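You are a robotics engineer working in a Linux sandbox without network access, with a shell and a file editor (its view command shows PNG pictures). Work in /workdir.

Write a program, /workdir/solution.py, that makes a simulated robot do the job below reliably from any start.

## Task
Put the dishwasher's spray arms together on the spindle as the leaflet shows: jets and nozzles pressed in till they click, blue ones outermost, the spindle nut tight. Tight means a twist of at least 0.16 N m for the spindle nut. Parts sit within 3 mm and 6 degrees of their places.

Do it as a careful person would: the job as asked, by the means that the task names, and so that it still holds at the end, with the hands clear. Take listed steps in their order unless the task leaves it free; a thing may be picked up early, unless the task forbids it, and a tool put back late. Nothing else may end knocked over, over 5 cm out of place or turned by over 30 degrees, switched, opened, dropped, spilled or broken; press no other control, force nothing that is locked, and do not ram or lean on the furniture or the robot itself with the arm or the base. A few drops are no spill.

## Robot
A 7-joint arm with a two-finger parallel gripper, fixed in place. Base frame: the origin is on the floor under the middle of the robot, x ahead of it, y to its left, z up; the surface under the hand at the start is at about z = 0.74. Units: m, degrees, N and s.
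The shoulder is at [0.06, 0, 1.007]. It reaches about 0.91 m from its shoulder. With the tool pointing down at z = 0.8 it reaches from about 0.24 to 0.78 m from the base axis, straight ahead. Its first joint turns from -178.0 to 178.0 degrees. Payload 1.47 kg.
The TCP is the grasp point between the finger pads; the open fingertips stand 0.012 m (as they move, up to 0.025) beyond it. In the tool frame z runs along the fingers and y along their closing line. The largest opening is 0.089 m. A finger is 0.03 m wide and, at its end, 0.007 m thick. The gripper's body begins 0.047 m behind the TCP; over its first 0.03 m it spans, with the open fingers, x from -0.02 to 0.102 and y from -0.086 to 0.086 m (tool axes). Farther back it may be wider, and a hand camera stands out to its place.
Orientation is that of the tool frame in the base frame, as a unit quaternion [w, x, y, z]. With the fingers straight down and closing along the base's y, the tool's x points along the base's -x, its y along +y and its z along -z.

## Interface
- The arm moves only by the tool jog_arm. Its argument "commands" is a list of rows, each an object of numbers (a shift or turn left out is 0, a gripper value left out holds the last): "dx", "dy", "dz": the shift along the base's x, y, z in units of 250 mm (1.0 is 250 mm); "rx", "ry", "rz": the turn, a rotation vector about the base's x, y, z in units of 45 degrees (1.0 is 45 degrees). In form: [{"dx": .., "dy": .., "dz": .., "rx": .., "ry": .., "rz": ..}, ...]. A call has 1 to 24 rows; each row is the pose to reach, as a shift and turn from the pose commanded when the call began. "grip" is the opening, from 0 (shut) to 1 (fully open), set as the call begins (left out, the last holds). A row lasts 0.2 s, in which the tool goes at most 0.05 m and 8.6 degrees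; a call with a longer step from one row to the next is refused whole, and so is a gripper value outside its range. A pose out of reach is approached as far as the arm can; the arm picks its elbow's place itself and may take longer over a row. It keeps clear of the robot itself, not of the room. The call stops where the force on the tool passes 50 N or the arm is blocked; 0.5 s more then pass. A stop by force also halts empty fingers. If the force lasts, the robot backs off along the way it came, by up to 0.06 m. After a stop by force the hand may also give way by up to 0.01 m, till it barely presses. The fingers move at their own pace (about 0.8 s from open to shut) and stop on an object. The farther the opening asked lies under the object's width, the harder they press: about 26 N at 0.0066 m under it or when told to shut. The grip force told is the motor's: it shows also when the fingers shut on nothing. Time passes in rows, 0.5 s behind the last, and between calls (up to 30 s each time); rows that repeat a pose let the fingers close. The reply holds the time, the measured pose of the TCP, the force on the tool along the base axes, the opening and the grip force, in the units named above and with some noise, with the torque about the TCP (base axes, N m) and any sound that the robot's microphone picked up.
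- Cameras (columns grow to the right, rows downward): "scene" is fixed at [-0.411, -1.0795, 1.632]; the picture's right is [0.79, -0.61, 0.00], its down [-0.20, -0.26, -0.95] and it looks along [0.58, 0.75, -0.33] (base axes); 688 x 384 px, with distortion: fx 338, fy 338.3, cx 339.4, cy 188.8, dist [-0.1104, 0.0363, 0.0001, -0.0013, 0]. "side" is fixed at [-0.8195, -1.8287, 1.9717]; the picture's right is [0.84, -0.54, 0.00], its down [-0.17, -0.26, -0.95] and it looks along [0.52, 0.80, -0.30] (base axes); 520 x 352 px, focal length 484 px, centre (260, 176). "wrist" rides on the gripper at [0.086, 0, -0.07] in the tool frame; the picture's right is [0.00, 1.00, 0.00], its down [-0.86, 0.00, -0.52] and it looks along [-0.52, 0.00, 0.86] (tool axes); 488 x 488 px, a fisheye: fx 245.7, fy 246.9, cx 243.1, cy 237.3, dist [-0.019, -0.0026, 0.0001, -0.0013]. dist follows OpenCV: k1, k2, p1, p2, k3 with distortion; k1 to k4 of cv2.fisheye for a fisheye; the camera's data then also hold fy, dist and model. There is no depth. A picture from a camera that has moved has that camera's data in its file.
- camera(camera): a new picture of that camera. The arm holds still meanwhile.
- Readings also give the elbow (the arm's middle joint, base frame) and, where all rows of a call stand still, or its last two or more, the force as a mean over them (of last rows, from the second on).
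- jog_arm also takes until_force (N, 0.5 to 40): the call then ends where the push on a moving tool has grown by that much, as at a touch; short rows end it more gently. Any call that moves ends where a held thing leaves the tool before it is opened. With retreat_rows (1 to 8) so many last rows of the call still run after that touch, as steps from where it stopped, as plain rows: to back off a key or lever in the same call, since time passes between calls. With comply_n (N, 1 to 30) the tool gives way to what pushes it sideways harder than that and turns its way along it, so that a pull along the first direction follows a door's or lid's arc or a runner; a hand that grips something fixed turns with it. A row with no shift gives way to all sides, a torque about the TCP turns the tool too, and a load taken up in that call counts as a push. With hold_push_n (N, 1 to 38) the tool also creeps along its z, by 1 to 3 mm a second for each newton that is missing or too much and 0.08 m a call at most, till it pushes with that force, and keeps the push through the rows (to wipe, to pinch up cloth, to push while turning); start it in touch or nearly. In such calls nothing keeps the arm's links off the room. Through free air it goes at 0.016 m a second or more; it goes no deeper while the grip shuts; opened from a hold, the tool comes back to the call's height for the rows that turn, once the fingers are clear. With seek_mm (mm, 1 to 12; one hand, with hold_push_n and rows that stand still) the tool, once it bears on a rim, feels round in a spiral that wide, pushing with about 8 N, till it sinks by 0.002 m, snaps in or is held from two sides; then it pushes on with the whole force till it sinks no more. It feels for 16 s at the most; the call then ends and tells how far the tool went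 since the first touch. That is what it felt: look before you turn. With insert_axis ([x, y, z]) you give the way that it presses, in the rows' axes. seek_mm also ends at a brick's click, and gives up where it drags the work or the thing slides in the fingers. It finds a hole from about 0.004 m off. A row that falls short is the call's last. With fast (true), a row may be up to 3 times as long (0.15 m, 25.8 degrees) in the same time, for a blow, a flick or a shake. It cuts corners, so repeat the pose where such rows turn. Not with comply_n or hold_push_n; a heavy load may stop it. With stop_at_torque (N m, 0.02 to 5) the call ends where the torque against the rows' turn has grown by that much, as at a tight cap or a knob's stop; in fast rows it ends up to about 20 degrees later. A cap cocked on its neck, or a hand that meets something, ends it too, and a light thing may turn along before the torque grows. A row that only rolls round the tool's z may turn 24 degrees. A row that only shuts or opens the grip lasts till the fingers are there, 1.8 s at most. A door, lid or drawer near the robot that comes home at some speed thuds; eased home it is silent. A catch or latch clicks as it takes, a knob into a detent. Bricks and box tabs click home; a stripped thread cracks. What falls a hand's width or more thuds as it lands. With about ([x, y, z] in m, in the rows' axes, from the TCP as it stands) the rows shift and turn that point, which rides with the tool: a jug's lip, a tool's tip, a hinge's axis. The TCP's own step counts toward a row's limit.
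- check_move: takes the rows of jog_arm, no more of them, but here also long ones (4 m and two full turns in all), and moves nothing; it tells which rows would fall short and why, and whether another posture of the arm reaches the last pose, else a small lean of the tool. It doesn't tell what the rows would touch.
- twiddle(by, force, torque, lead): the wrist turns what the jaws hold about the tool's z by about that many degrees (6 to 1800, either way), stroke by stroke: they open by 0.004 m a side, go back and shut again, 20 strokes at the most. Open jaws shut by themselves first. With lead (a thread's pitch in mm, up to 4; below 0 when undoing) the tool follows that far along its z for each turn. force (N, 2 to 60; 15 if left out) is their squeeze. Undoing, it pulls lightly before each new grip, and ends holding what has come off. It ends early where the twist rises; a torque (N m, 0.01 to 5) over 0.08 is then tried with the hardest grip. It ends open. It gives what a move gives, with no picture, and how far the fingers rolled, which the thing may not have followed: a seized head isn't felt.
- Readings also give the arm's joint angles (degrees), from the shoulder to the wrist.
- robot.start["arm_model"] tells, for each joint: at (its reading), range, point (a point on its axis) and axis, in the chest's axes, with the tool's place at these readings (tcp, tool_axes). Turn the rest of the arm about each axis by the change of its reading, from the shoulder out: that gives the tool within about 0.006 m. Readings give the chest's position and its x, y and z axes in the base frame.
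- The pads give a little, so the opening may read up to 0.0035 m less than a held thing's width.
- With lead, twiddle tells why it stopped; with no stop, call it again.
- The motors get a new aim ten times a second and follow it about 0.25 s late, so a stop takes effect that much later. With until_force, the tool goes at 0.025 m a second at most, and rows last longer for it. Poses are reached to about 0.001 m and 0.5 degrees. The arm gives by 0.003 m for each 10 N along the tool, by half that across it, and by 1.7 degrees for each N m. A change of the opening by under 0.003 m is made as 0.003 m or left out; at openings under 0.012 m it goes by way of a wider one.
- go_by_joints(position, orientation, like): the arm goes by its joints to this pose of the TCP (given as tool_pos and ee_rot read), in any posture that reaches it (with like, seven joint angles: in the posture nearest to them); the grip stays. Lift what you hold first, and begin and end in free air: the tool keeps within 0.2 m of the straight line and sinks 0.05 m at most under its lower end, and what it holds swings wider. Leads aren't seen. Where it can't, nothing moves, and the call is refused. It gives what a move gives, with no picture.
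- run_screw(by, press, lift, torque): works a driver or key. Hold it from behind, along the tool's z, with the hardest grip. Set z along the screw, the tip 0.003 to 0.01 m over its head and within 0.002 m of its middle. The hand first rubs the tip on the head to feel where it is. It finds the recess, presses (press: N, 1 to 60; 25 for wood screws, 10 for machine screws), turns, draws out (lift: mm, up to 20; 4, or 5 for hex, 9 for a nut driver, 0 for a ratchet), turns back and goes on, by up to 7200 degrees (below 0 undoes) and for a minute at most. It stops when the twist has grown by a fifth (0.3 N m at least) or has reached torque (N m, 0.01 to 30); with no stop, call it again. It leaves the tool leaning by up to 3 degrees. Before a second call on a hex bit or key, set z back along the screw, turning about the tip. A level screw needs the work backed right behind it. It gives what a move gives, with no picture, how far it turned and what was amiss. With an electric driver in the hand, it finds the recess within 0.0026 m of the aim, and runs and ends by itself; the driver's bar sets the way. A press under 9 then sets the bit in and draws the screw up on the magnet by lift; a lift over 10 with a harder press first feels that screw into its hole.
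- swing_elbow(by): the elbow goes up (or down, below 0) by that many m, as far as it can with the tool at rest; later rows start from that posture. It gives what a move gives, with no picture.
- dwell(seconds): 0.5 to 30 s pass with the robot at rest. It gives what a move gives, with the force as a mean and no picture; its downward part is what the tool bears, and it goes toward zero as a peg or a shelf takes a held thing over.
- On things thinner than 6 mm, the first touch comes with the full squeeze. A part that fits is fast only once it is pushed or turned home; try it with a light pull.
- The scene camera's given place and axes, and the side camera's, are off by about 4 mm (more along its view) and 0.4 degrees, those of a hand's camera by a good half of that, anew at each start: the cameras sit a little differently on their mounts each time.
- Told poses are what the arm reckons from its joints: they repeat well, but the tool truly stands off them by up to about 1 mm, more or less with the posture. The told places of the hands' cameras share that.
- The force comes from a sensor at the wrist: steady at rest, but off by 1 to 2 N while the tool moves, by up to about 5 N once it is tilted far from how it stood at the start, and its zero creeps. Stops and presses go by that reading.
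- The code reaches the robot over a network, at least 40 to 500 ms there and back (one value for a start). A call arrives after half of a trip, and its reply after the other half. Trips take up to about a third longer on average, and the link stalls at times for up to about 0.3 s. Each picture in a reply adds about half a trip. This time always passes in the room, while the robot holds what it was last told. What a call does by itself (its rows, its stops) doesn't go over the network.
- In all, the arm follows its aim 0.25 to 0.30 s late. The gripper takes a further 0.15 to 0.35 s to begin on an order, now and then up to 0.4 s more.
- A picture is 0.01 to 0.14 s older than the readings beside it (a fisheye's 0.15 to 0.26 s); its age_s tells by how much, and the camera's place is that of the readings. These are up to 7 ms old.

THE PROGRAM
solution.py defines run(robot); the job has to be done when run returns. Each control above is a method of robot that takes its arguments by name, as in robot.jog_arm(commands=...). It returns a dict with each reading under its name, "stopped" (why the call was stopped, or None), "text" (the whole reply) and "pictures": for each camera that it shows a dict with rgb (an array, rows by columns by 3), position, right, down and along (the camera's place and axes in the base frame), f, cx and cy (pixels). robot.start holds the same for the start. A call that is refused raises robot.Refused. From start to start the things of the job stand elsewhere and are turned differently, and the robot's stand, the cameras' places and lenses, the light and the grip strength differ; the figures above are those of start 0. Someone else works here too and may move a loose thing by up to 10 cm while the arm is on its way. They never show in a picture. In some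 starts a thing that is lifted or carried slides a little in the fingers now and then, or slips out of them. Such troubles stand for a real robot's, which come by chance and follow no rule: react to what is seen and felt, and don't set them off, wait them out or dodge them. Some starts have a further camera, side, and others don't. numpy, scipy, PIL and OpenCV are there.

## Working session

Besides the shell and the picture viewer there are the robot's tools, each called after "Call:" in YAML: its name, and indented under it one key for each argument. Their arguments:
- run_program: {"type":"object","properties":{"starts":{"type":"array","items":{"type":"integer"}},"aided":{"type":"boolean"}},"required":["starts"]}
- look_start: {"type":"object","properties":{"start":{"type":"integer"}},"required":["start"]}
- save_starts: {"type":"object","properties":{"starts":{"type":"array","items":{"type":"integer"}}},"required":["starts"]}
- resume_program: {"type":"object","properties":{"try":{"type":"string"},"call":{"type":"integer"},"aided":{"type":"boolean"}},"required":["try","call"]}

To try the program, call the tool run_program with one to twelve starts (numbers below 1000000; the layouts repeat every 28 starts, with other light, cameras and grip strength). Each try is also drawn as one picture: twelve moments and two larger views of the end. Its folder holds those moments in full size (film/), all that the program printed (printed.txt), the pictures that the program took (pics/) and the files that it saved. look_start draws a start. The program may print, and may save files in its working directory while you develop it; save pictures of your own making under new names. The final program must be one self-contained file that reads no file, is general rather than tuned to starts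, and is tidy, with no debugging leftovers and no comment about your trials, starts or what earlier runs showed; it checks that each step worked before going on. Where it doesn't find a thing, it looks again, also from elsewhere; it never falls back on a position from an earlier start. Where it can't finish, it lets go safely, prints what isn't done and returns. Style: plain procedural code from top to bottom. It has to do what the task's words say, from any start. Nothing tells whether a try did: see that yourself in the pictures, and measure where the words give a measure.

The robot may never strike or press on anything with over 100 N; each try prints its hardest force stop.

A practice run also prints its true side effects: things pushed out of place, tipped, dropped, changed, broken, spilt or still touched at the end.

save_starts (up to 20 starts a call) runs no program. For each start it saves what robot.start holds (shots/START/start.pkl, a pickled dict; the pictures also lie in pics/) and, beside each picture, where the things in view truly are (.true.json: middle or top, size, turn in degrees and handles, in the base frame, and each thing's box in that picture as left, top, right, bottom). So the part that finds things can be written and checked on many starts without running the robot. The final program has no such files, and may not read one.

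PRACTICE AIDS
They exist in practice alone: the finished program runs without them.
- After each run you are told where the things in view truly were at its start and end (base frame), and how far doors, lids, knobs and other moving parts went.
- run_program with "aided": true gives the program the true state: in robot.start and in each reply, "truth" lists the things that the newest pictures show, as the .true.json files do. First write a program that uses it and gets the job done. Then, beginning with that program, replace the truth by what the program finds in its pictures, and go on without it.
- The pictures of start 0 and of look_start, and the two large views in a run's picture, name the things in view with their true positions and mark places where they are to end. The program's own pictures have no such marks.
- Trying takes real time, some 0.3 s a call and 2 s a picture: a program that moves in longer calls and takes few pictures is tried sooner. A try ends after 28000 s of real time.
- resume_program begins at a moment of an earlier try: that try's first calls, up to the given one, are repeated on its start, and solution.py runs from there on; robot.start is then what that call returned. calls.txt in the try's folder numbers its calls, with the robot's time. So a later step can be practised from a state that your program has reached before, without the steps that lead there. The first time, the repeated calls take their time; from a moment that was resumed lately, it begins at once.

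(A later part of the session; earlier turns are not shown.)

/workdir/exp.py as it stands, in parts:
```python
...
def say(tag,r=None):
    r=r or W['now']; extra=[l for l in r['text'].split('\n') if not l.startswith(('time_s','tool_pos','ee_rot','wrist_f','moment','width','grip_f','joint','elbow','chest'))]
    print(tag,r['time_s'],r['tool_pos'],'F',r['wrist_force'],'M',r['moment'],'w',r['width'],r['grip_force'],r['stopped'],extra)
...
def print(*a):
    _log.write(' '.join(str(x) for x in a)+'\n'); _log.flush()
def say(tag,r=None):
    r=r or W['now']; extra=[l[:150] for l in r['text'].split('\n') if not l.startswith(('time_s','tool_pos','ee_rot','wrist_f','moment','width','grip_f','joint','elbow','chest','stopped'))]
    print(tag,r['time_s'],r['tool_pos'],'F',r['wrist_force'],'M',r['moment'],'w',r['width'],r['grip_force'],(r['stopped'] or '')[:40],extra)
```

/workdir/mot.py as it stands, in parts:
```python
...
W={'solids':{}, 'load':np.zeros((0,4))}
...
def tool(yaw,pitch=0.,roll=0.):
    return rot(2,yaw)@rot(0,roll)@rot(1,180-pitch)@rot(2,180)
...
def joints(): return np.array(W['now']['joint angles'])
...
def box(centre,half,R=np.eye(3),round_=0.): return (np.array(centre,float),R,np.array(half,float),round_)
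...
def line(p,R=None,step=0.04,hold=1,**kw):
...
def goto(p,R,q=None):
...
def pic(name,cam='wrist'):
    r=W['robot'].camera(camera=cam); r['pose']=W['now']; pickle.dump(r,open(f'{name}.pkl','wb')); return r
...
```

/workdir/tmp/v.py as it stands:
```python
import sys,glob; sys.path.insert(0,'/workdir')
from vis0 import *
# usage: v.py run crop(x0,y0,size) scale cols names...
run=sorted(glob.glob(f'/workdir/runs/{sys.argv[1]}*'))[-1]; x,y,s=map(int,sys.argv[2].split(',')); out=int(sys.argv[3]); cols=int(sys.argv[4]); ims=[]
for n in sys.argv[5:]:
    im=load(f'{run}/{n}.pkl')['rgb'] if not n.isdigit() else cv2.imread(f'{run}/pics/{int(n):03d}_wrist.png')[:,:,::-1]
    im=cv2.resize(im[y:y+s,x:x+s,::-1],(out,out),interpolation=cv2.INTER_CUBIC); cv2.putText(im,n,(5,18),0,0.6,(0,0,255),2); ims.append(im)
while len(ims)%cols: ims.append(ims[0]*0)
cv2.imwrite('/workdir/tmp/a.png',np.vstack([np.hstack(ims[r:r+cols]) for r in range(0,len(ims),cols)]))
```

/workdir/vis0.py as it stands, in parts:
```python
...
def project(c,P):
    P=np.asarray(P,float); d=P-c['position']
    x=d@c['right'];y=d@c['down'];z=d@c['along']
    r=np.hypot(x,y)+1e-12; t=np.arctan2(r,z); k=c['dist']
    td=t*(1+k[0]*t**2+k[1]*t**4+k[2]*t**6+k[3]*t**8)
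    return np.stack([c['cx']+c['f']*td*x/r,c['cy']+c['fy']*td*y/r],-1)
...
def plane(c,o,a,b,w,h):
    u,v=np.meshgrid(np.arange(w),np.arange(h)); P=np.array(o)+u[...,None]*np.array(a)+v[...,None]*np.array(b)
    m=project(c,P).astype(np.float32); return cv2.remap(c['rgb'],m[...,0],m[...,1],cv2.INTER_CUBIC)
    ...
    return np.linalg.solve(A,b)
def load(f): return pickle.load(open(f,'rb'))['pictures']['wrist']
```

```bash
cd /workdir && cat > tmp/t1.py <<'E'
import sys; sys.path.insert(0,'/workdir')
from vis0 import *
import glob
tiles=[]
T={}
for f in sorted(glob.glob('runs/007_start0/g*.pkl'))+sorted(glob.glob('runs/004_start0/part*.pkl')):
    r=pickle.load(open(f,'rb')); c=r['pictures']['wrist']
    for t in r.get('truth',[]):
        if 'jet' in t['name'] or 'nozzle' in t['name']:
            uv=project(c,t['centre']); d=np.linalg.norm(c['position']-t['centre']); el=(c['position'][2]-0.74)/d
            if 40<uv[0]<450 and 30<uv[1]<260:
                k=(t['name'],tuple(t['centre']))
                if k not in T or d/el<T[k][0]: T[k]=(d/el,c,t,f)
for k,(d,c,t,f) in T.items():
    o=np.array(t['centre']); s=0.00025
    im=plane(c,o+[120*s,120*s,0],[0,-s,0],[-s,0,0],240,240)[:,:,::-1].copy()
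    a=np.radians(t['yaw']); cv2.line(im,(120,120),(int(120-100*np.sin(a)),int(120-100*np.cos(a))),(0,0,255),1)
    cv2.putText(im,'%s %.3f %.3f d%.2f'%(t['name'][:4],*o[:2],d),(2,14),0,0.45,(0,0,255),1); tiles.append(im); print(t)
while len(tiles)%5: tiles.append(tiles[0]*0)
cv2.imwrite('tmp/a.png',np.vstack([np.hstack(tiles[i:i+5]) for i in range(0,len(tiles),5)]))
E
python3 tmp/t1.py
```

```text
{'name': 'blue drive jet', 'centre': [0.664, -0.11, 0.749], 'size': [0.018, 0.018, 0.024], 'yaw': -27.0, 'tilt': 90, 'foot_top_z': [0.74, 0.758]}
{'name': 'grey wash jet', 'centre': [0.664, 0.171, 0.749], 'size': [0.018, 0.018, 0.024], 'yaw': 47.0, 'tilt': 90, 'foot_top_z': [0.74, 0.758]}
{'name': 'grey wash jet', 'centre': [0.819, 0.11, 0.749], 'size': [0.018, 0.018, 0.024], 'yaw': 9.0, 'tilt': 90, 'foot_top_z': [0.74, 0.758]}
{'name': 'blue drive jet', 'centre': [0.775, -0.266, 0.749], 'size': [0.018, 0.018, 0.024], 'yaw': -157.0, 'tilt': 90, 'foot_top_z': [0.74, 0.758]}
{'name': 'brass rinse nozzle', 'centre': [0.853, -0.033, 0.747], 'size': [0.015, 0.015, 0.023], 'yaw': -65.0, 'tilt': 90, 'foot_top_z': [0.74, 0.755]}
{'name': 'brass rinse nozzle', 'centre': [0.591, 0.185, 0.747], 'size': [0.015, 0.015, 0.023], 'yaw': -63.0, 'tilt': 90, 'foot_top_z': [0.74, 0.755]}
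{'name': 'grey wash jet', 'centre': [0.583, -0.058, 0.749], 'size': [0.018, 0.018, 0.024], 'yaw': -177.0, 'tilt': 90, 'foot_top_z': [0.74, 0.758]}
{'name': 'brass rinse nozzle', 'centre': [0.623, -0.298, 0.747], 'size': [0.015, 0.015, 0.023], 'yaw': -172.0, 'tilt': 90, 'foot_top_z': [0.74, 0.755]}
{'name': 'brass rinse nozzle', 'centre': [0.578, -0.003, 0.747], 'size': [0.015, 0.015, 0.023], 'yaw': 42.0, 'tilt': 90, 'foot_top_z': [0.74, 0.755]}
{'name': 'grey wash jet', 'centre': [0.445, 0.002, 0.749], 'size': [0.018, 0.018, 0.024], 'yaw': 37.0, 'tilt': 90, 'foot_top_z': [0.74, 0.758]}
```

View /workdir/tmp/a.png

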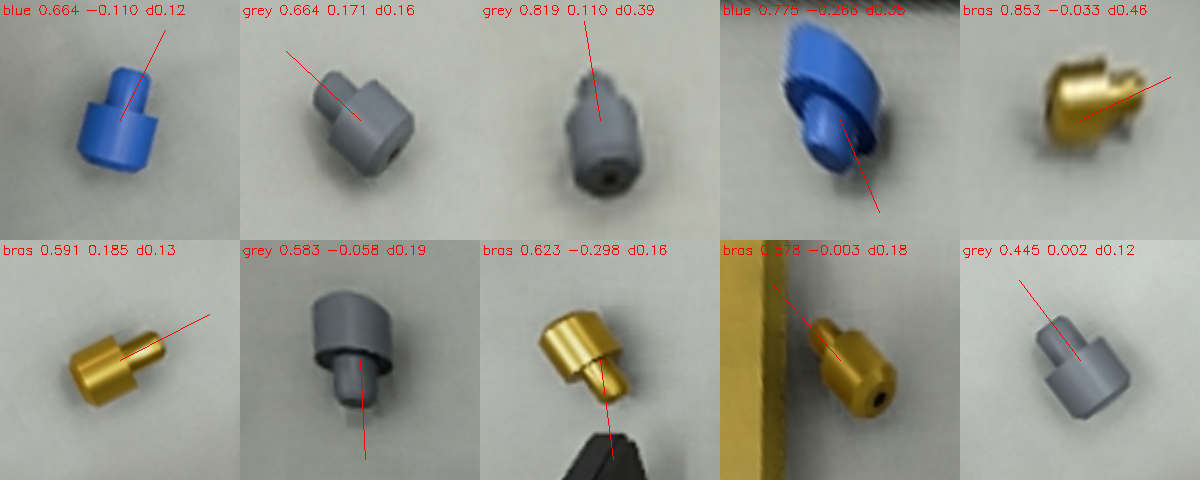

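```bash
cd /workdir && cat > tmp/t2.py <<'E'
import json,glob,numpy as np,collections
for s in range(28):
    T={}
    for f in glob.glob(f'shots/{s}/pics/*.true.json'):
        j=json.load(open(f))
        if s==0 and not T: print(type(j), (j if isinstance(j,list) else list(j.items()))[:2])
        L=j if isinstance(j,list) else j.get('things',j.get('truth'))
        for t in L: T[(t['name'],tuple(t.get('centre',t.get('top',[0]))))]=t
    mine=('jet','nozzle','arm','bearing','spacer','spindle')
    print(s,[(t['name'][:14],t.get('centre'),t.get('yaw'),t.get('size')) for t in T.values() if 'leaf' in t['name']], sorted(set(t['name'] for t in T.values() if not any(m in t['name'] for m in mine) and 'leaf' not in t['name'])))
E
python3 tmp/t2.py | cut -c1-520
```

```text
<class 'dict'> [('time_s', 0.0), ('things', [{'name': 'bearing ring', 'centre': [0.459, -0.454, 0.745], 'size': [0.036, 0.036, 0.01], 'yaw': 16.0, 'tilt': 0, 'foot_top_z': [0.74, 0.75], 'box': [53, 187, 69, 205]}, {'name': 'wide wash arm', 'centre': [0.519, -0.226, 0.752], 'size': [0.36, 0.038, 0.024], 'yaw': -89.0, 'tilt': 0, 'foot_top_z': [0.74, 0.764], 'box': [79, 207, 250, 232]}, {'name': 'spacer sleeve', 'centre': [0.407, -0.228, 0.752], 'size': [0.024, 0.024, 0.024], 'yaw': 156.0, 'tilt': 0, 'foot_top_z': [0.
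0 [] []
1 [] []
2 [] []
3 [] []
4 [] []
5 [] []
6 [] []
7 [] ['lock collar', 'red knob']
8 [] []
9 [] ['lock collar', 'portion ring', 'red knob']
10 [] []
11 [] ['red knob']
12 [] []
13 [] ['red knob']
14 [] []
15 [] []
16 [] []
17 [] []
18 [] ['red knob']
19 [] []
20 [] []
21 [] []
22 [] ['red knob']
23 [] []
24 [] []
25 [] ['red knob']
26 [] []
27 [] []
```

```bash
cd /workdir && cat > p.py <<'E'
def run(robot):
    W['robot']=robot; W['now']=robot.start
    W['solids']['table']=box([0.65,0,0.74],[0.42,1.5,0.13])
    pickle.dump(robot.start,open('start.pkl','wb'))
    def at(x,y,z,pitch):
        R=tool(0,pitch); return np.array([x,y,z])-R@np.array([0.0857,0,-0.0695]),R
    goto(*at(0.55,0.0,1.2,12)); pic('s0'); k=1
    for x,pitch,ys in ((0.70,15,(0.42,0.19,-0.04,-0.27,-0.48)),(0.47,8,(-0.48,-0.27,-0.04,0.19,0.42))):
        for y in ys:
            line(*at(x,y,1.03,pitch),step=0.05,hold=1); say('s%d'%k); print(joints()); pic('s%d'%k); k+=1
E
cat kin.py mot.py exp.py p.py > solution.py
```

```text
(no output)
```

Call:
run_program:
  starts: [1,3,4,11]
  aided: true

```text
start 1: the program ran to its end; ended at 29 s after 22 calls; force stops 0; side effects: none; picture: runs/013_start1/film.png
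truly, at the start (base frame, m): bearing ring middle [0.615, -0.239, 0.745], turned 102.0 degrees; wide wash arm middle [0.554, -0.107, 0.752], turned -90.0 degrees; spacer sleeve middle [0.451, -0.312, 0.752], turned 120.0 degrees; narrow rinse arm middle [0.744, -0.064, 0.749], turned -91.0 degrees; grey wash jet middle [0.423, -0.158, 0.749], turned 38.0 degrees; grey wash jet middle [0.444, 0.153, 0.749], turned 21.0 degrees; grey wash jet middle [0.719, -0.115, 0.749], turned -14.0 degrees; grey wash jet middle [0.634, -0.027, 0.749], turned -162.0 degrees; blue drive jet middle [0.474, -0.127, 0.749], turned -88.0 degrees; brass rinse nozzle middle [0.7, 0.288, 0.747], turned 13.0 degrees; brass rinse nozzle middle [0.503, 0.078, 0.747], turned -175.0 degrees; brass rinse nozzle middle [0.632, 0.032, 0.747], turned 59.0 degrees; brass rinse nozzle middle [0.426, 0.074, 0.747], turned -83.0 degrees; spindle nut middle [0.727, -0.35, 0.749], turned 41.0 degrees
truly, at the end (base frame, m): bearing ring middle [0.615, -0.239, 0.745], turned 102.0 degrees; wide wash arm middle [0.554, -0.107, 0.752], turned -90.0 degrees; spacer sleeve middle [0.451, -0.312, 0.752], turned 120.0 degrees; narrow rinse arm middle [0.744, -0.064, 0.749], turned -91.0 degrees; blue drive jet middle [0.702, 0.237, 0.749], turned 64.0 degrees; grey wash jet middle [0.423, -0.158, 0.749], turned 38.0 degrees; grey wash jet middle [0.444, 0.153, 0.749], turned 21.0 degrees; blue drive jet middle [0.474, -0.127, 0.749], turned -88.0 degrees; brass rinse nozzle middle [0.7, 0.288, 0.747], turned 13.0 degrees; brass rinse nozzle middle [0.503, 0.078, 0.747], turned -175.0 degrees; brass rinse nozzle middle [0.632, 0.032, 0.747], turned 59.0 degrees; brass rinse nozzle middle [0.426, 0.074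, 0.747], turned -83.0 degrees; spindle nut middle [0.727, -0.35, 0.749], turned 41.0 degrees; red knob middle [0.55, 0.385, 0.754], turned -90.0 degrees; lock collar middle [0.55, 0.465, 0.749], turned -90.0 degrees; portion ring middle [0.64, 0.385, 0.746], turned -90.0 degrees

start 3: the program ran to its end; ended at 27 s after 22 calls; force stops 0; side effects: none; picture: runs/013_start3/film.png
truly, at the start (base frame, m): bearing ring middle [0.64, -0.033, 0.745], turned -98.0 degrees; wide wash arm middle [0.448, 0.355, 0.752], turned 94.0 degrees; spacer sleeve middle [0.7, -0.072, 0.752], turned 84.0 degrees; narrow rinse arm middle [0.771, 0.063, 0.749], turned 91.0 degrees; blue drive jet middle [0.479, 0.003, 0.749], turned 7.0 degrees; grey wash jet middle [0.678, 0.277, 0.749], turned 161.0 degrees; grey wash jet middle [0.512, 0.117, 0.749], turned -33.0 degrees; grey wash jet middle [0.691, -0.032, 0.749], turned -14.0 degrees; grey wash jet middle [0.585, 0.299, 0.749], turned 39.0 degrees; spindle nut middle [0.519, -0.125, 0.749], turned 28.0 degrees
truly, at the end (base frame, m): bearing ring middle [0.64, -0.033, 0.745], turned -98.0 degrees; wide wash arm middle [0.448, 0.355, 0.752], turned 94.0 degrees; spacer sleeve middle [0.7, -0.072, 0.752], turned 84.0 degrees; narrow rinse arm middle [0.771, 0.063, 0.749], turned 91.0 degrees; blue drive jet middle [0.479, 0.003, 0.749], turned 7.0 degrees; grey wash jet middle [0.678, 0.277, 0.749], turned 161.0 degrees; grey wash jet middle [0.512, 0.117, 0.749], turned -33.0 degrees; grey wash jet middle [0.585, 0.299, 0.749], turned 39.0 degrees; blue drive jet middle [0.701, 0.463, 0.749], turned 39.0 degrees; brass rinse nozzle middle [0.703, 0.223, 0.747], turned -120.0 degrees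; brass rinse nozzle middle [0.532, 0.252, 0.747], turned 94.0 degrees; brass rinse nozzle middle [0.716, 0.264, 0.747], turned 93.0 degrees; brass rinse nozzle middle [0.702, 0.164, 0.747], turned 150.0 degrees; spindle nut middle [0.519, -0.125, 0.749], turned 28.0 degrees; red knob middle [0.55, 0.585, 0.754], turned -90.0 degrees; lock collar middle [0.55, 0.665, 0.749], turned -90.0 degrees

start 4: the program ran to its end; ended at 29 s after 22 calls; force stops 0; side effects: none; picture: runs/013_start4/film.png
truly, at the start (base frame, m): bearing ring middle [0.795, -0.243, 0.745], turned -60.0 degrees; wide wash arm middle [0.517, -0.001, 0.752], turned 0.0 degrees; spacer sleeve middle [0.71, 0.095, 0.752], turned -91.0 degrees; narrow rinse arm middle [0.764, 0.04, 0.749], turned 85.0 degrees; blue drive jet middle [0.505, 0.178, 0.749], turned 15.0 degrees; grey wash jet middle [0.626, 0.437, 0.749], turned 61.0 degrees; grey wash jet middle [0.523, 0.122, 0.749], turned 96.0 degrees; grey wash jet middle [0.568, 0.068, 0.749], turned 171.0 degrees; grey wash jet middle [0.583, 0.197, 0.749], turned -8.0 degrees; blue drive jet middle [0.699, 0.201, 0.749], turned -12.0 degrees; brass rinse nozzle middle [0.487, 0.237, 0.747], turned -84.0 degrees; brass rinse nozzle middle [0.685, 0.049, 0.747], turned -92.0 degrees; brass rinse nozzle middle [0.648, 0.22, 0.747], turned 61.0 degrees; brass rinse nozzle middle [0.571, 0.135, 0.747], turned 99.0 degrees; spindle nut middle [0.615, -0.125, 0.749], turned 105.0 degrees
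truly, at the end (base frame, m): bearing ring middle [0.795, -0.243, 0.745], turned -60.0 degrees; wide wash arm middle [0.517, -0.001, 0.752], turned 0.0 degrees; spacer sleeve middle [0.71, 0.095, 0.752], turned -91.0 degrees; narrow rinse arm middle [0.764, 0.04, 0.749], turned 85.0 degrees; blue drive jet middle [0.505, 0.178, 0.749], turned 15.0 degrees; grey wash jet middle [0.626, 0.437, 0.749], turned 61.0 degrees; grey wash jet middle [0.523, 0.122, 0.749], turned 96.0 degrees; grey wash jet middle [0.568, 0.068, 0.749], turned 171.0 degrees; grey wash jet middle [0.583, 0.197, 0.749], turned -8.0 degrees; blue drive jet middle [0.699, 0.201, 0.749], turned -12.0 degrees; brass rinse nozzle middle [0.487, 0.237, 0.747], turned -84.0 degrees; brass rinse nozzle middle [0.685, 0.049, 0.747], turned -92.0 degrees; brass rinse nozzle middle [0.648, 0.22, 0.747], turned 61.0 degrees; brass rinse nozzle middle [0.571, 0.135, 0.747], turned 99.0 degrees; spindle nut middle [0.615, -0.125, 0.749], turned 105.0 degrees; red knob middle [0.55, 0.585, 0.754], turned -90.0 degrees

start 11: the program ran to its end; ended at 27 s after 22 calls; force stops 0; side effects: none; picture: runs/013_start11/film.png
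truly, at the start (base frame, m): bearing ring middle [0.643, -0.282, 0.745], turned 67.0 degrees; wide wash arm middle [0.535, -0.005, 0.752], turned -90.0 degrees; spacer sleeve middle [0.693, -0.126, 0.752], turned 47.0 degrees; narrow rinse arm middle [0.747, -0.018, 0.749], turned -88.0 degrees; blue drive jet middle [0.65, 0.235, 0.758], turned -127.0 degrees; grey wash jet middle [0.806, 0.326, 0.749], turned -113.0 degrees; grey wash jet middle [0.455, 0.005, 0.749], turned -51.0 degrees; grey wash jet middle [0.585, 0.144, 0.749], turned -165.0 degrees; grey wash jet middle [0.476, 0.222, 0.749], turned 153.0 degrees; blue drive jet middle [0.678, 0.165, 0.749], turned 91.0 degrees; brass rinse nozzle middle [0.436, 0.353, 0.747], turned 109.0 degrees; brass rinse nozzle middle [0.614, 0.091, 0.747], turned -84.0 degrees; brass rinse nozzle middle [0.518, 0.33, 0.747], turned -163.0 degrees; brass rinse nozzle middle [0.659, 0.103, 0.747], turned 153.0 degrees; spindle nut middle [0.364, -0.163, 0.749], turned -113.0 degrees; red knob middle [0.55, 0.485, 0.754], turned -90.0 degrees
truly, at the end (base frame, m): bearing ring middle [0.643, -0.282, 0.745], turned 67.0 degrees; wide wash arm middle [0.535, -0.005, 0.752], turned -90.0 degrees; spacer sleeve middle [0.693, -0.126, 0.752], turned 47.0 degrees; narrow rinse arm middle [0.747, -0.018, 0.749], turned -88.0 degrees; blue drive jet middle [0.65, 0.235, 0.758], turned -127.0 degrees; grey wash jet middle [0.455, 0.005, 0.749], turned -51.0 degrees; grey wash jet middle [0.585, 0.144, 0.749], turned -165.0 degrees; grey wash jet middle [0.476, 0.222, 0.749], turned 153.0 degrees; blue drive jet middle [0.678, 0.165, 0.749], turned 91.0 degrees; brass rinse nozzle middle [0.436, 0.353, 0.747], turned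 109.0 degrees; brass rinse nozzle middle [0.614, 0.091, 0.747], turned -84.0 degrees; brass rinse nozzle middle [0.518, 0.33, 0.747], turned -163.0 degrees; brass rinse nozzle middle [0.659, 0.103, 0.747], turned 153.0 degrees; spindle nut middle [0.364, -0.163, 0.749], turned -113.0 degrees; red knob middle [0.55, 0.485, 0.754], turned -90.0 degrees; lock collar middle [0.55, 0.565, 0.749], turned -90.0 degrees
```

```bash
cd /workdir; ls runs; cat runs/013*/log.txt
```

```text
002_start1
004_start0
005_start0
006_start0
007_start0
008_start0
009_start0
010_start0
011_start0
012_start0
013_start1
013_start11
013_start3
013_start4
  gbj [  7. -21.  -6. 117.  -2.  72.   2.] -> [ 0.5  0.  -0.4  0.  -0.   0.1  0.1] [-0.   0.6 -0. ] None 3.8
s1 7.2 [0.635, 0.4198, 0.941] F [0.2, 0.0, 0.1] M [0.02, 0.02, 0.0] w 0.0889 0.0  []
[ 32.3  43.1  11.   63.4 -19.1  63.5  46.7]
s2 9.5 [0.6355, 0.1888, 0.9405] F [0.2, -0.1, 0.2] M [0.02, 0.04, 0.02] w 0.0889 0.2  []
[ 10.8  17.7   9.8 103.4 -11.3  45.4  26.8]
s3 12.0 [0.6354, -0.0393, 0.9402] F [0.0, 0.1, -0.3] M [0.01, -0.02, 0.0] w 0.0889 0.1  []
[ -7.7  11.7   3.7 111.8   0.4  41.4  -4.5]
s4 14.4 [0.6346, -0.2701, 0.9409] F [0.1, 0.0, -0.1] M [0.02, 0.0, 0.01] w 0.0889 0.0  []
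[-25.5  23.5  -1.9  94.5  10.   49.  -32.8]
s5 16.6 [0.6354, -0.4801, 0.9399] F [-0.1, -0.1, -0.2] M [0.02, -0.03, 0.01] w 0.0889 0.0  []
[-42.2  60.3  -2.4  32.9  12.7  76.  -45.1]
s6 18.9 [0.3942, -0.48, 0.9501] F [0.1, 0.1, 0.1] M [0.01, 0.02, 0.0] w 0.0889 0.0  []
[-51.   19.7  -7.7  95.6  11.1  61.  -63.3]
s7 21.1 [0.3954, -0.2698, 0.9494] F [0.0, 0.2, -0.1] M [-0.01, 0.0, -0.01] w 0.0889 0.0  []
[-39.6 -10.5  -1.4 133.    6.2  51.6 -44.7]
s8 23.3 [0.3943, -0.0393, 0.9489] F [0.1, 0.0, -0.1] M [0.01, 0.0, 0.01] w 0.0889 0.0  []
[-27.1 -33.3  18.4 150.8  14.3  54.  -18.2]
s9 25.7 [0.3951, 0.1899, 0.9496] F [0.1, -0.3, 0.0] M [0.05, -0.01, 0.01] w 0.0889 0.2  []
[-18.9 -29.8  46.5 141.2  21.9  54.6  12.9]
s10 28.2 [0.395, 0.4198, 0.9489] F [-0.2, 0.1, 0.2] M [-0.01, -0.03, 0.0] w 0.0889 0.1  []
[-65.4 -24.  111.1 108.2  19.2  58.5  39. ]
  gbj [  0. -21.  -0. 117.  -0.  72.   0.] -> [ 0.3  0.1 -0.2 -0.2 -0.2  0.2  0.2] [-0.3  0.   0.4] None 3.4
s1 6.5 [0.6347, 0.4201, 0.9384] F [-0.5, 0.1, 0.0] M [0.01, -0.06, -0.01] w 0.0888 0.1  []
[ 29.2  43.6  16.3  63.7 -23.   63.8  48.3]
s2 8.8 [0.6356, 0.1903, 0.9427] F [-0.5, -0.1, 0.1] M [0.02, -0.06, -0.01] w 0.0888 0.1  []
[  5.6  18.   15.7 103.2 -13.7  45.9  28.4]
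s3 11.0 [0.6356, -0.0406, 0.9402] F [-0.3, -0.2, 0.2] M [0.03, -0.03, -0.01] w 0.0888 0.1  []
[-13.3  11.9   9.5 111.8  -1.1  41.4  -3.5]
s4 13.2 [0.6346, -0.2698, 0.9409] F [0.1, -0.1, 0.1] M [0.03, 0.03, -0.02] w 0.0888 0.1  []
[-32.3  23.6   6.3  94.6   5.5  48.6 -30. ]
s5 15.6 [0.6351, -0.48, 0.9406] F [0.2, -0.1, 0.2] M [0.02, 0.06, -0.01] w 0.0888 0.1  []
[-44.1  59.7   3.9  34.1   6.8  75.2 -43.6]
s6 17.7 [0.3949, -0.48, 0.9496] F [-0.3, 0.1, 0.2] M [-0.01, -0.04, -0.01] w 0.0888 0.0  []
[-57.2  19.8  -0.3  95.4   7.8  61.  -61.1]
s7 19.9 [0.3954, -0.2699, 0.9485] F [0.0, 0.3, -0.1] M [-0.04, -0.01, -0.01] w 0.0888 0.1  []
[-46.6 -10.5   5.5 133.    7.5  51.6 -45.7]
s8 22.1 [0.3947, -0.0399, 0.9492] F [-0.2, -0.2, 0.3] M [0.04, -0.01, -0.01] w 0.0888 0.0  []
[-34.5 -34.7  24.9 150.4  19.1  55.3 -22.7]
s9 24.4 [0.3945, 0.1903, 0.9502] F [0.0, -0.4, 0.1] M [0.06, 0.01, 0.01] w 0.0888 0.1  []
[-17.7 -29.3  45.4 141.2  21.1  54.5  13.6]
s10 26.6 [0.3951, 0.4196, 0.9491] F [0.1, -0.1, 0.0] M [0.02, 0.02, -0.01] w 0.0888 0.1  []
[-65.7 -23.6 111.5 108.3  18.7  58.5  39.3]
  gbj [  0. -21.  -0. 117.  -0.  72.   0.] -> [ 0.8  0.2 -0.8 -0.2 -0.2  0.2  0.3] [ 0.3 -0.5 -0.3] None 3.2
s1 6.4 [0.6343, 0.4216, 0.9394] F [0.1, 0.0, -1.0] M [0.01, -0.01, 0.03] w 0.0887 0.0  []
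[ 29.7  44.   16.   62.8 -23.   64.5  48.2]
s2 8.8 [0.6359, 0.1887, 0.9424] F [0.1, -0.1, 0.0] M [0.02, 0.01, 0.02] w 0.0887 0.0  []
[  5.8  17.9  15.3 103.3 -13.7  45.7  28.2]
s3 11.1 [0.635, -0.0403, 0.9408] F [-0.2, 0.1, -0.3] M [-0.02, -0.04, 0.02] w 0.0887 0.0  []
[-13.   11.8   9.2 111.7  -1.   41.7  -3.6]
s4 13.5 [0.6349, -0.2698, 0.9405] F [0.2, 0.1, 0.0] M [-0.02, 0.03, 0.01] w 0.0887 0.1  []
[-32.4  23.7   6.4  94.4   5.6  48.8 -30.1]
s5 15.9 [0.6353, -0.4797, 0.9406] F [0.0, 0.4, 0.1] M [-0.06, 0.01, 0.0] w 0.0887 0.0  []
[-44.1  60.3   4.   32.9   6.9  75.8 -43.5]
s6 18.2 [0.3947, -0.4801, 0.9499] F [0.2, 0.2, 0.0] M [-0.03, 0.02, 0.0] w 0.0887 0.0  []
[-57.   19.6  -0.4  95.8   7.5  60.4 -61. ]
s7 20.4 [0.3954, -0.2693, 0.9484] F [0.0, 0.0, -0.1] M [0.0, 0.0, 0.0] w 0.0887 0.1  []
[-46.6 -10.6   5.3 133.1   8.   51.6 -46.1]
s8 22.6 [0.3937, -0.0403, 0.9494] F [0.3, -0.2, 0.0] M [0.02, 0.04, 0.01] w 0.0887 0.0  []
[-34.5 -35.   24.9 150.5  19.3  55.3 -23. ]
s9 24.8 [0.3958, 0.1904, 0.9491] F [0.1, -0.2, -0.1] M [0.02, 0.01, 0.01] w 0.0887 0.1  []
[-18.2 -29.   45.9 141.1  21.1  54.2  14.1]
s10 27.1 [0.3943, 0.42, 0.9491] F [-0.3, 0.0, -0.2] M [-0.01, -0.06, 0.0] w 0.0887 0.1  []
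[-65.8 -23.4 111.8 108.2  18.5  58.7  39.5]
  gbj [  7. -21.  -6. 117.  -2.  72.   2.] -> [ 0.7  0.  -0.7  0.  -0.1 -0.1  0.1] [ 0.4 -0.8  0.3] None 3.7
s1 7.1 [0.6348, 0.4207, 0.9406] F [-0.1, 0.3, -0.4] M [-0.06, -0.03, -0.01] w 0.0888 0.0  []
[ 32.5  43.2  10.8  63.3 -19.   63.5  46.5]
s2 9.5 [0.6352, 0.1901, 0.9403] F [0.3, 0.1, -0.3] M [-0.02, 0.04, 0.0] w 0.0888 0.1  []
[ 11.2  17.8   9.4 103.3 -11.4  45.4  27.1]
s3 11.9 [0.6352, -0.0404, 0.9406] F [0.5, 0.3, -0.4] M [-0.03, 0.06, -0.01] w 0.0888 0.1  []
[ -7.5  11.7   3.4 111.8   0.8  41.5  -4.7]
s4 14.3 [0.6349, -0.2698, 0.9411] F [-0.1, 0.0, -0.3] M [0.01, -0.02, 0.0] w 0.0888 0.1  []
[-25.3  23.6  -2.2  94.3  10.2  49.2 -33.1]
s5 16.7 [0.6349, -0.48, 0.9409] F [0.3, -0.1, 0.0] M [0.03, 0.04, 0.0] w 0.0888 0.0  []
[-42.2  60.3  -2.6  32.8  12.9  76.2 -45.3]
s6 19.0 [0.3951, -0.4798, 0.9486] F [0.5, 0.0, -0.1] M [0.01, 0.08, -0.01] w 0.0888 0.1  []
[-50.2  19.8  -8.2  95.8  10.6  60.7 -62.8]
s7 21.3 [0.3952, -0.27, 0.9489] F [0.5, 0.4, -0.8] M [-0.05, 0.07, -0.01] w 0.0888 0.1  []
[-39.1 -10.5  -2.  133.    6.4  51.6 -44.7]
s8 23.7 [0.3942, -0.0397, 0.9497] F [0.2, -0.3, -0.3] M [0.05, 0.03, 0.01] w 0.0888 0.0  []
[-26.7 -33.3  17.8 150.7  14.   54.1 -18.4]
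s9 26.1 [0.3954, 0.1902, 0.9492] F [0.1, 0.0, 0.0] M [0.01, 0.01, 0.01] w 0.0888 0.1  []
[-18.9 -29.7  46.4 141.2  22.   54.5  12.9]
s10 28.5 [0.3946, 0.42, 0.9497] F [-0.1, 0.1, -0.3] M [-0.01, -0.01, -0.01] w 0.0888 0.1  []
[-65.8 -24.  111.3 107.9  19.2  59.1  39. ]
```

```bash
cd /workdir; python3 tmp/v.py 013_start3 0,0,488 400 4 s0 s1 s2 s3 s4 s5 s6 s7 s8 s9 s10
```

```text
(no output)
```

View /workdir/tmp/a.png

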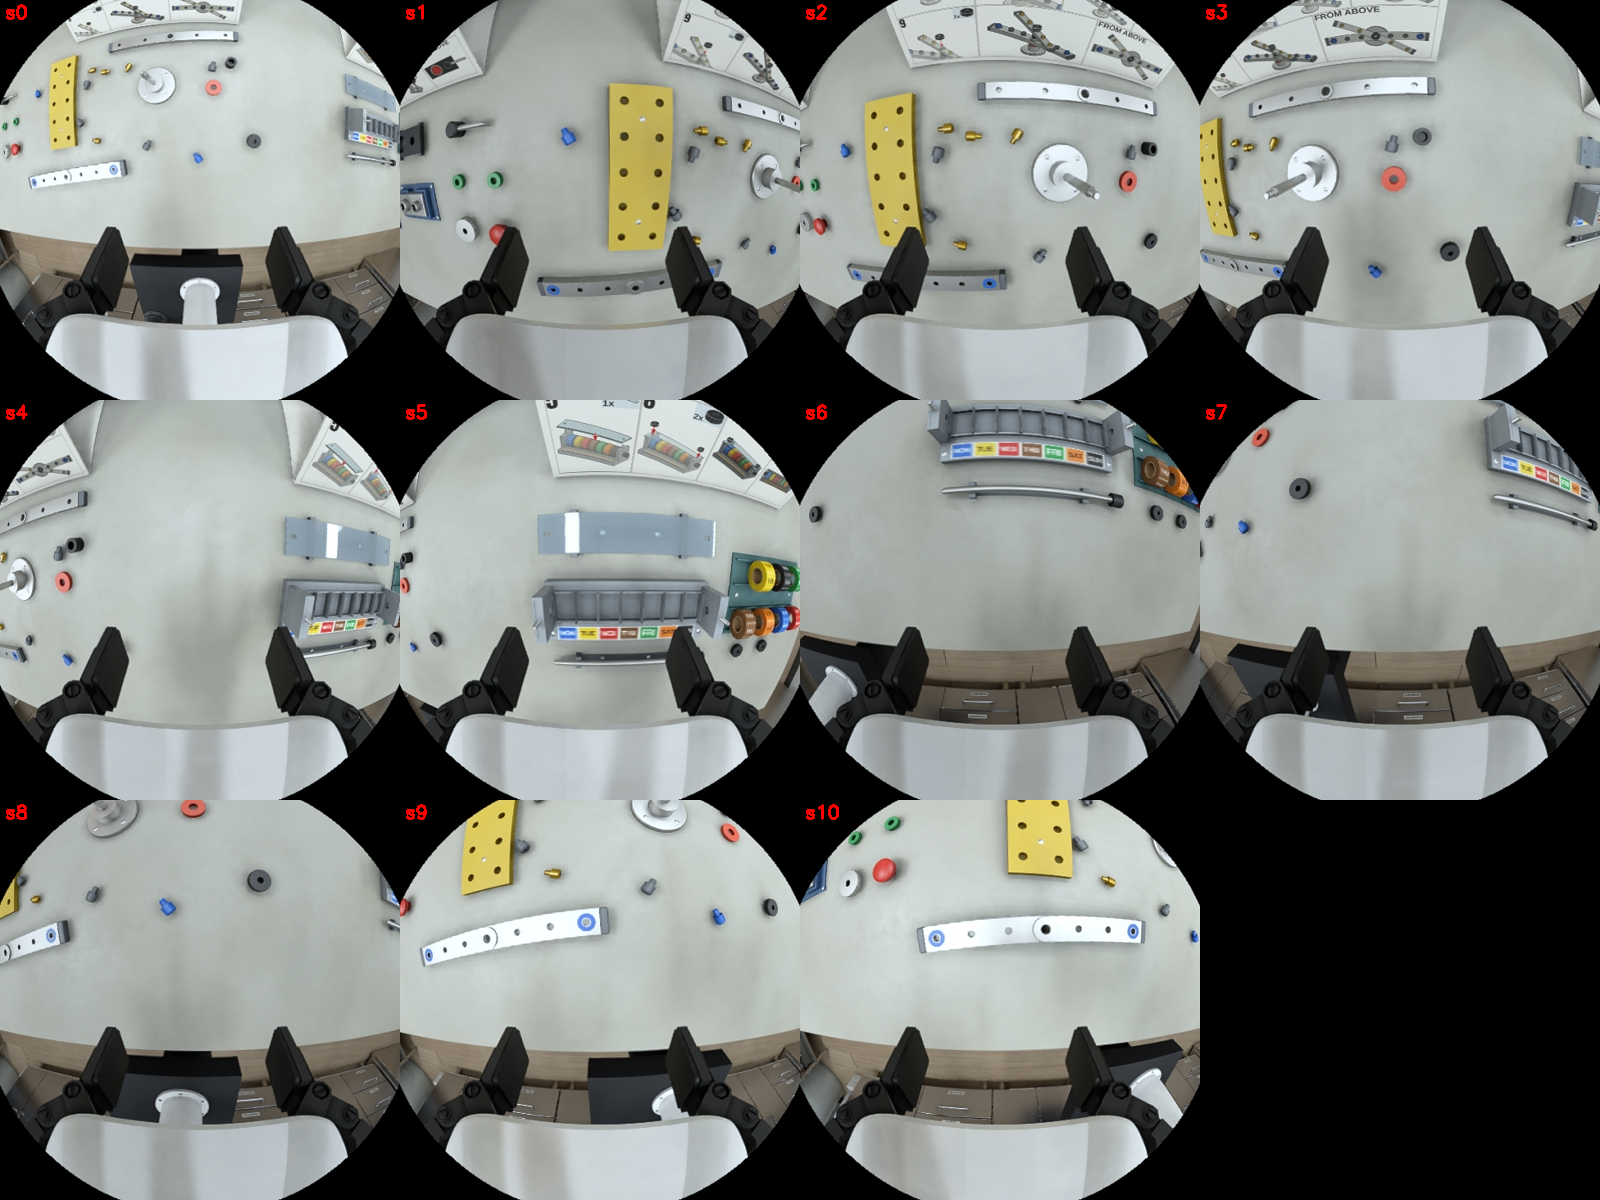

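```bash
cd /workdir && sed -i 's/(0.47,8,/(0.48,20,/; s/; say(.s%d.%k); print(joints())//' p.py && cat kin.py mot.py exp.py p.py > solution.py; cat p.py
```

```text
def run(robot):
    W['robot']=robot; W['now']=robot.start
    W['solids']['table']=box([0.65,0,0.74],[0.42,1.5,0.13])
    pickle.dump(robot.start,open('start.pkl','wb'))
    def at(x,y,z,pitch):
        R=tool(0,pitch); return np.array([x,y,z])-R@np.array([0.0857,0,-0.0695]),R
    goto(*at(0.55,0.0,1.2,12)); pic('s0'); k=1
    for x,pitch,ys in ((0.70,15,(0.42,0.19,-0.04,-0.27,-0.48)),(0.48,20,(-0.48,-0.27,-0.04,0.19,0.42))):
        for y in ys:
            line(*at(x,y,1.03,pitch),step=0.05,hold=1); pic('s%d'%k); k+=1
```

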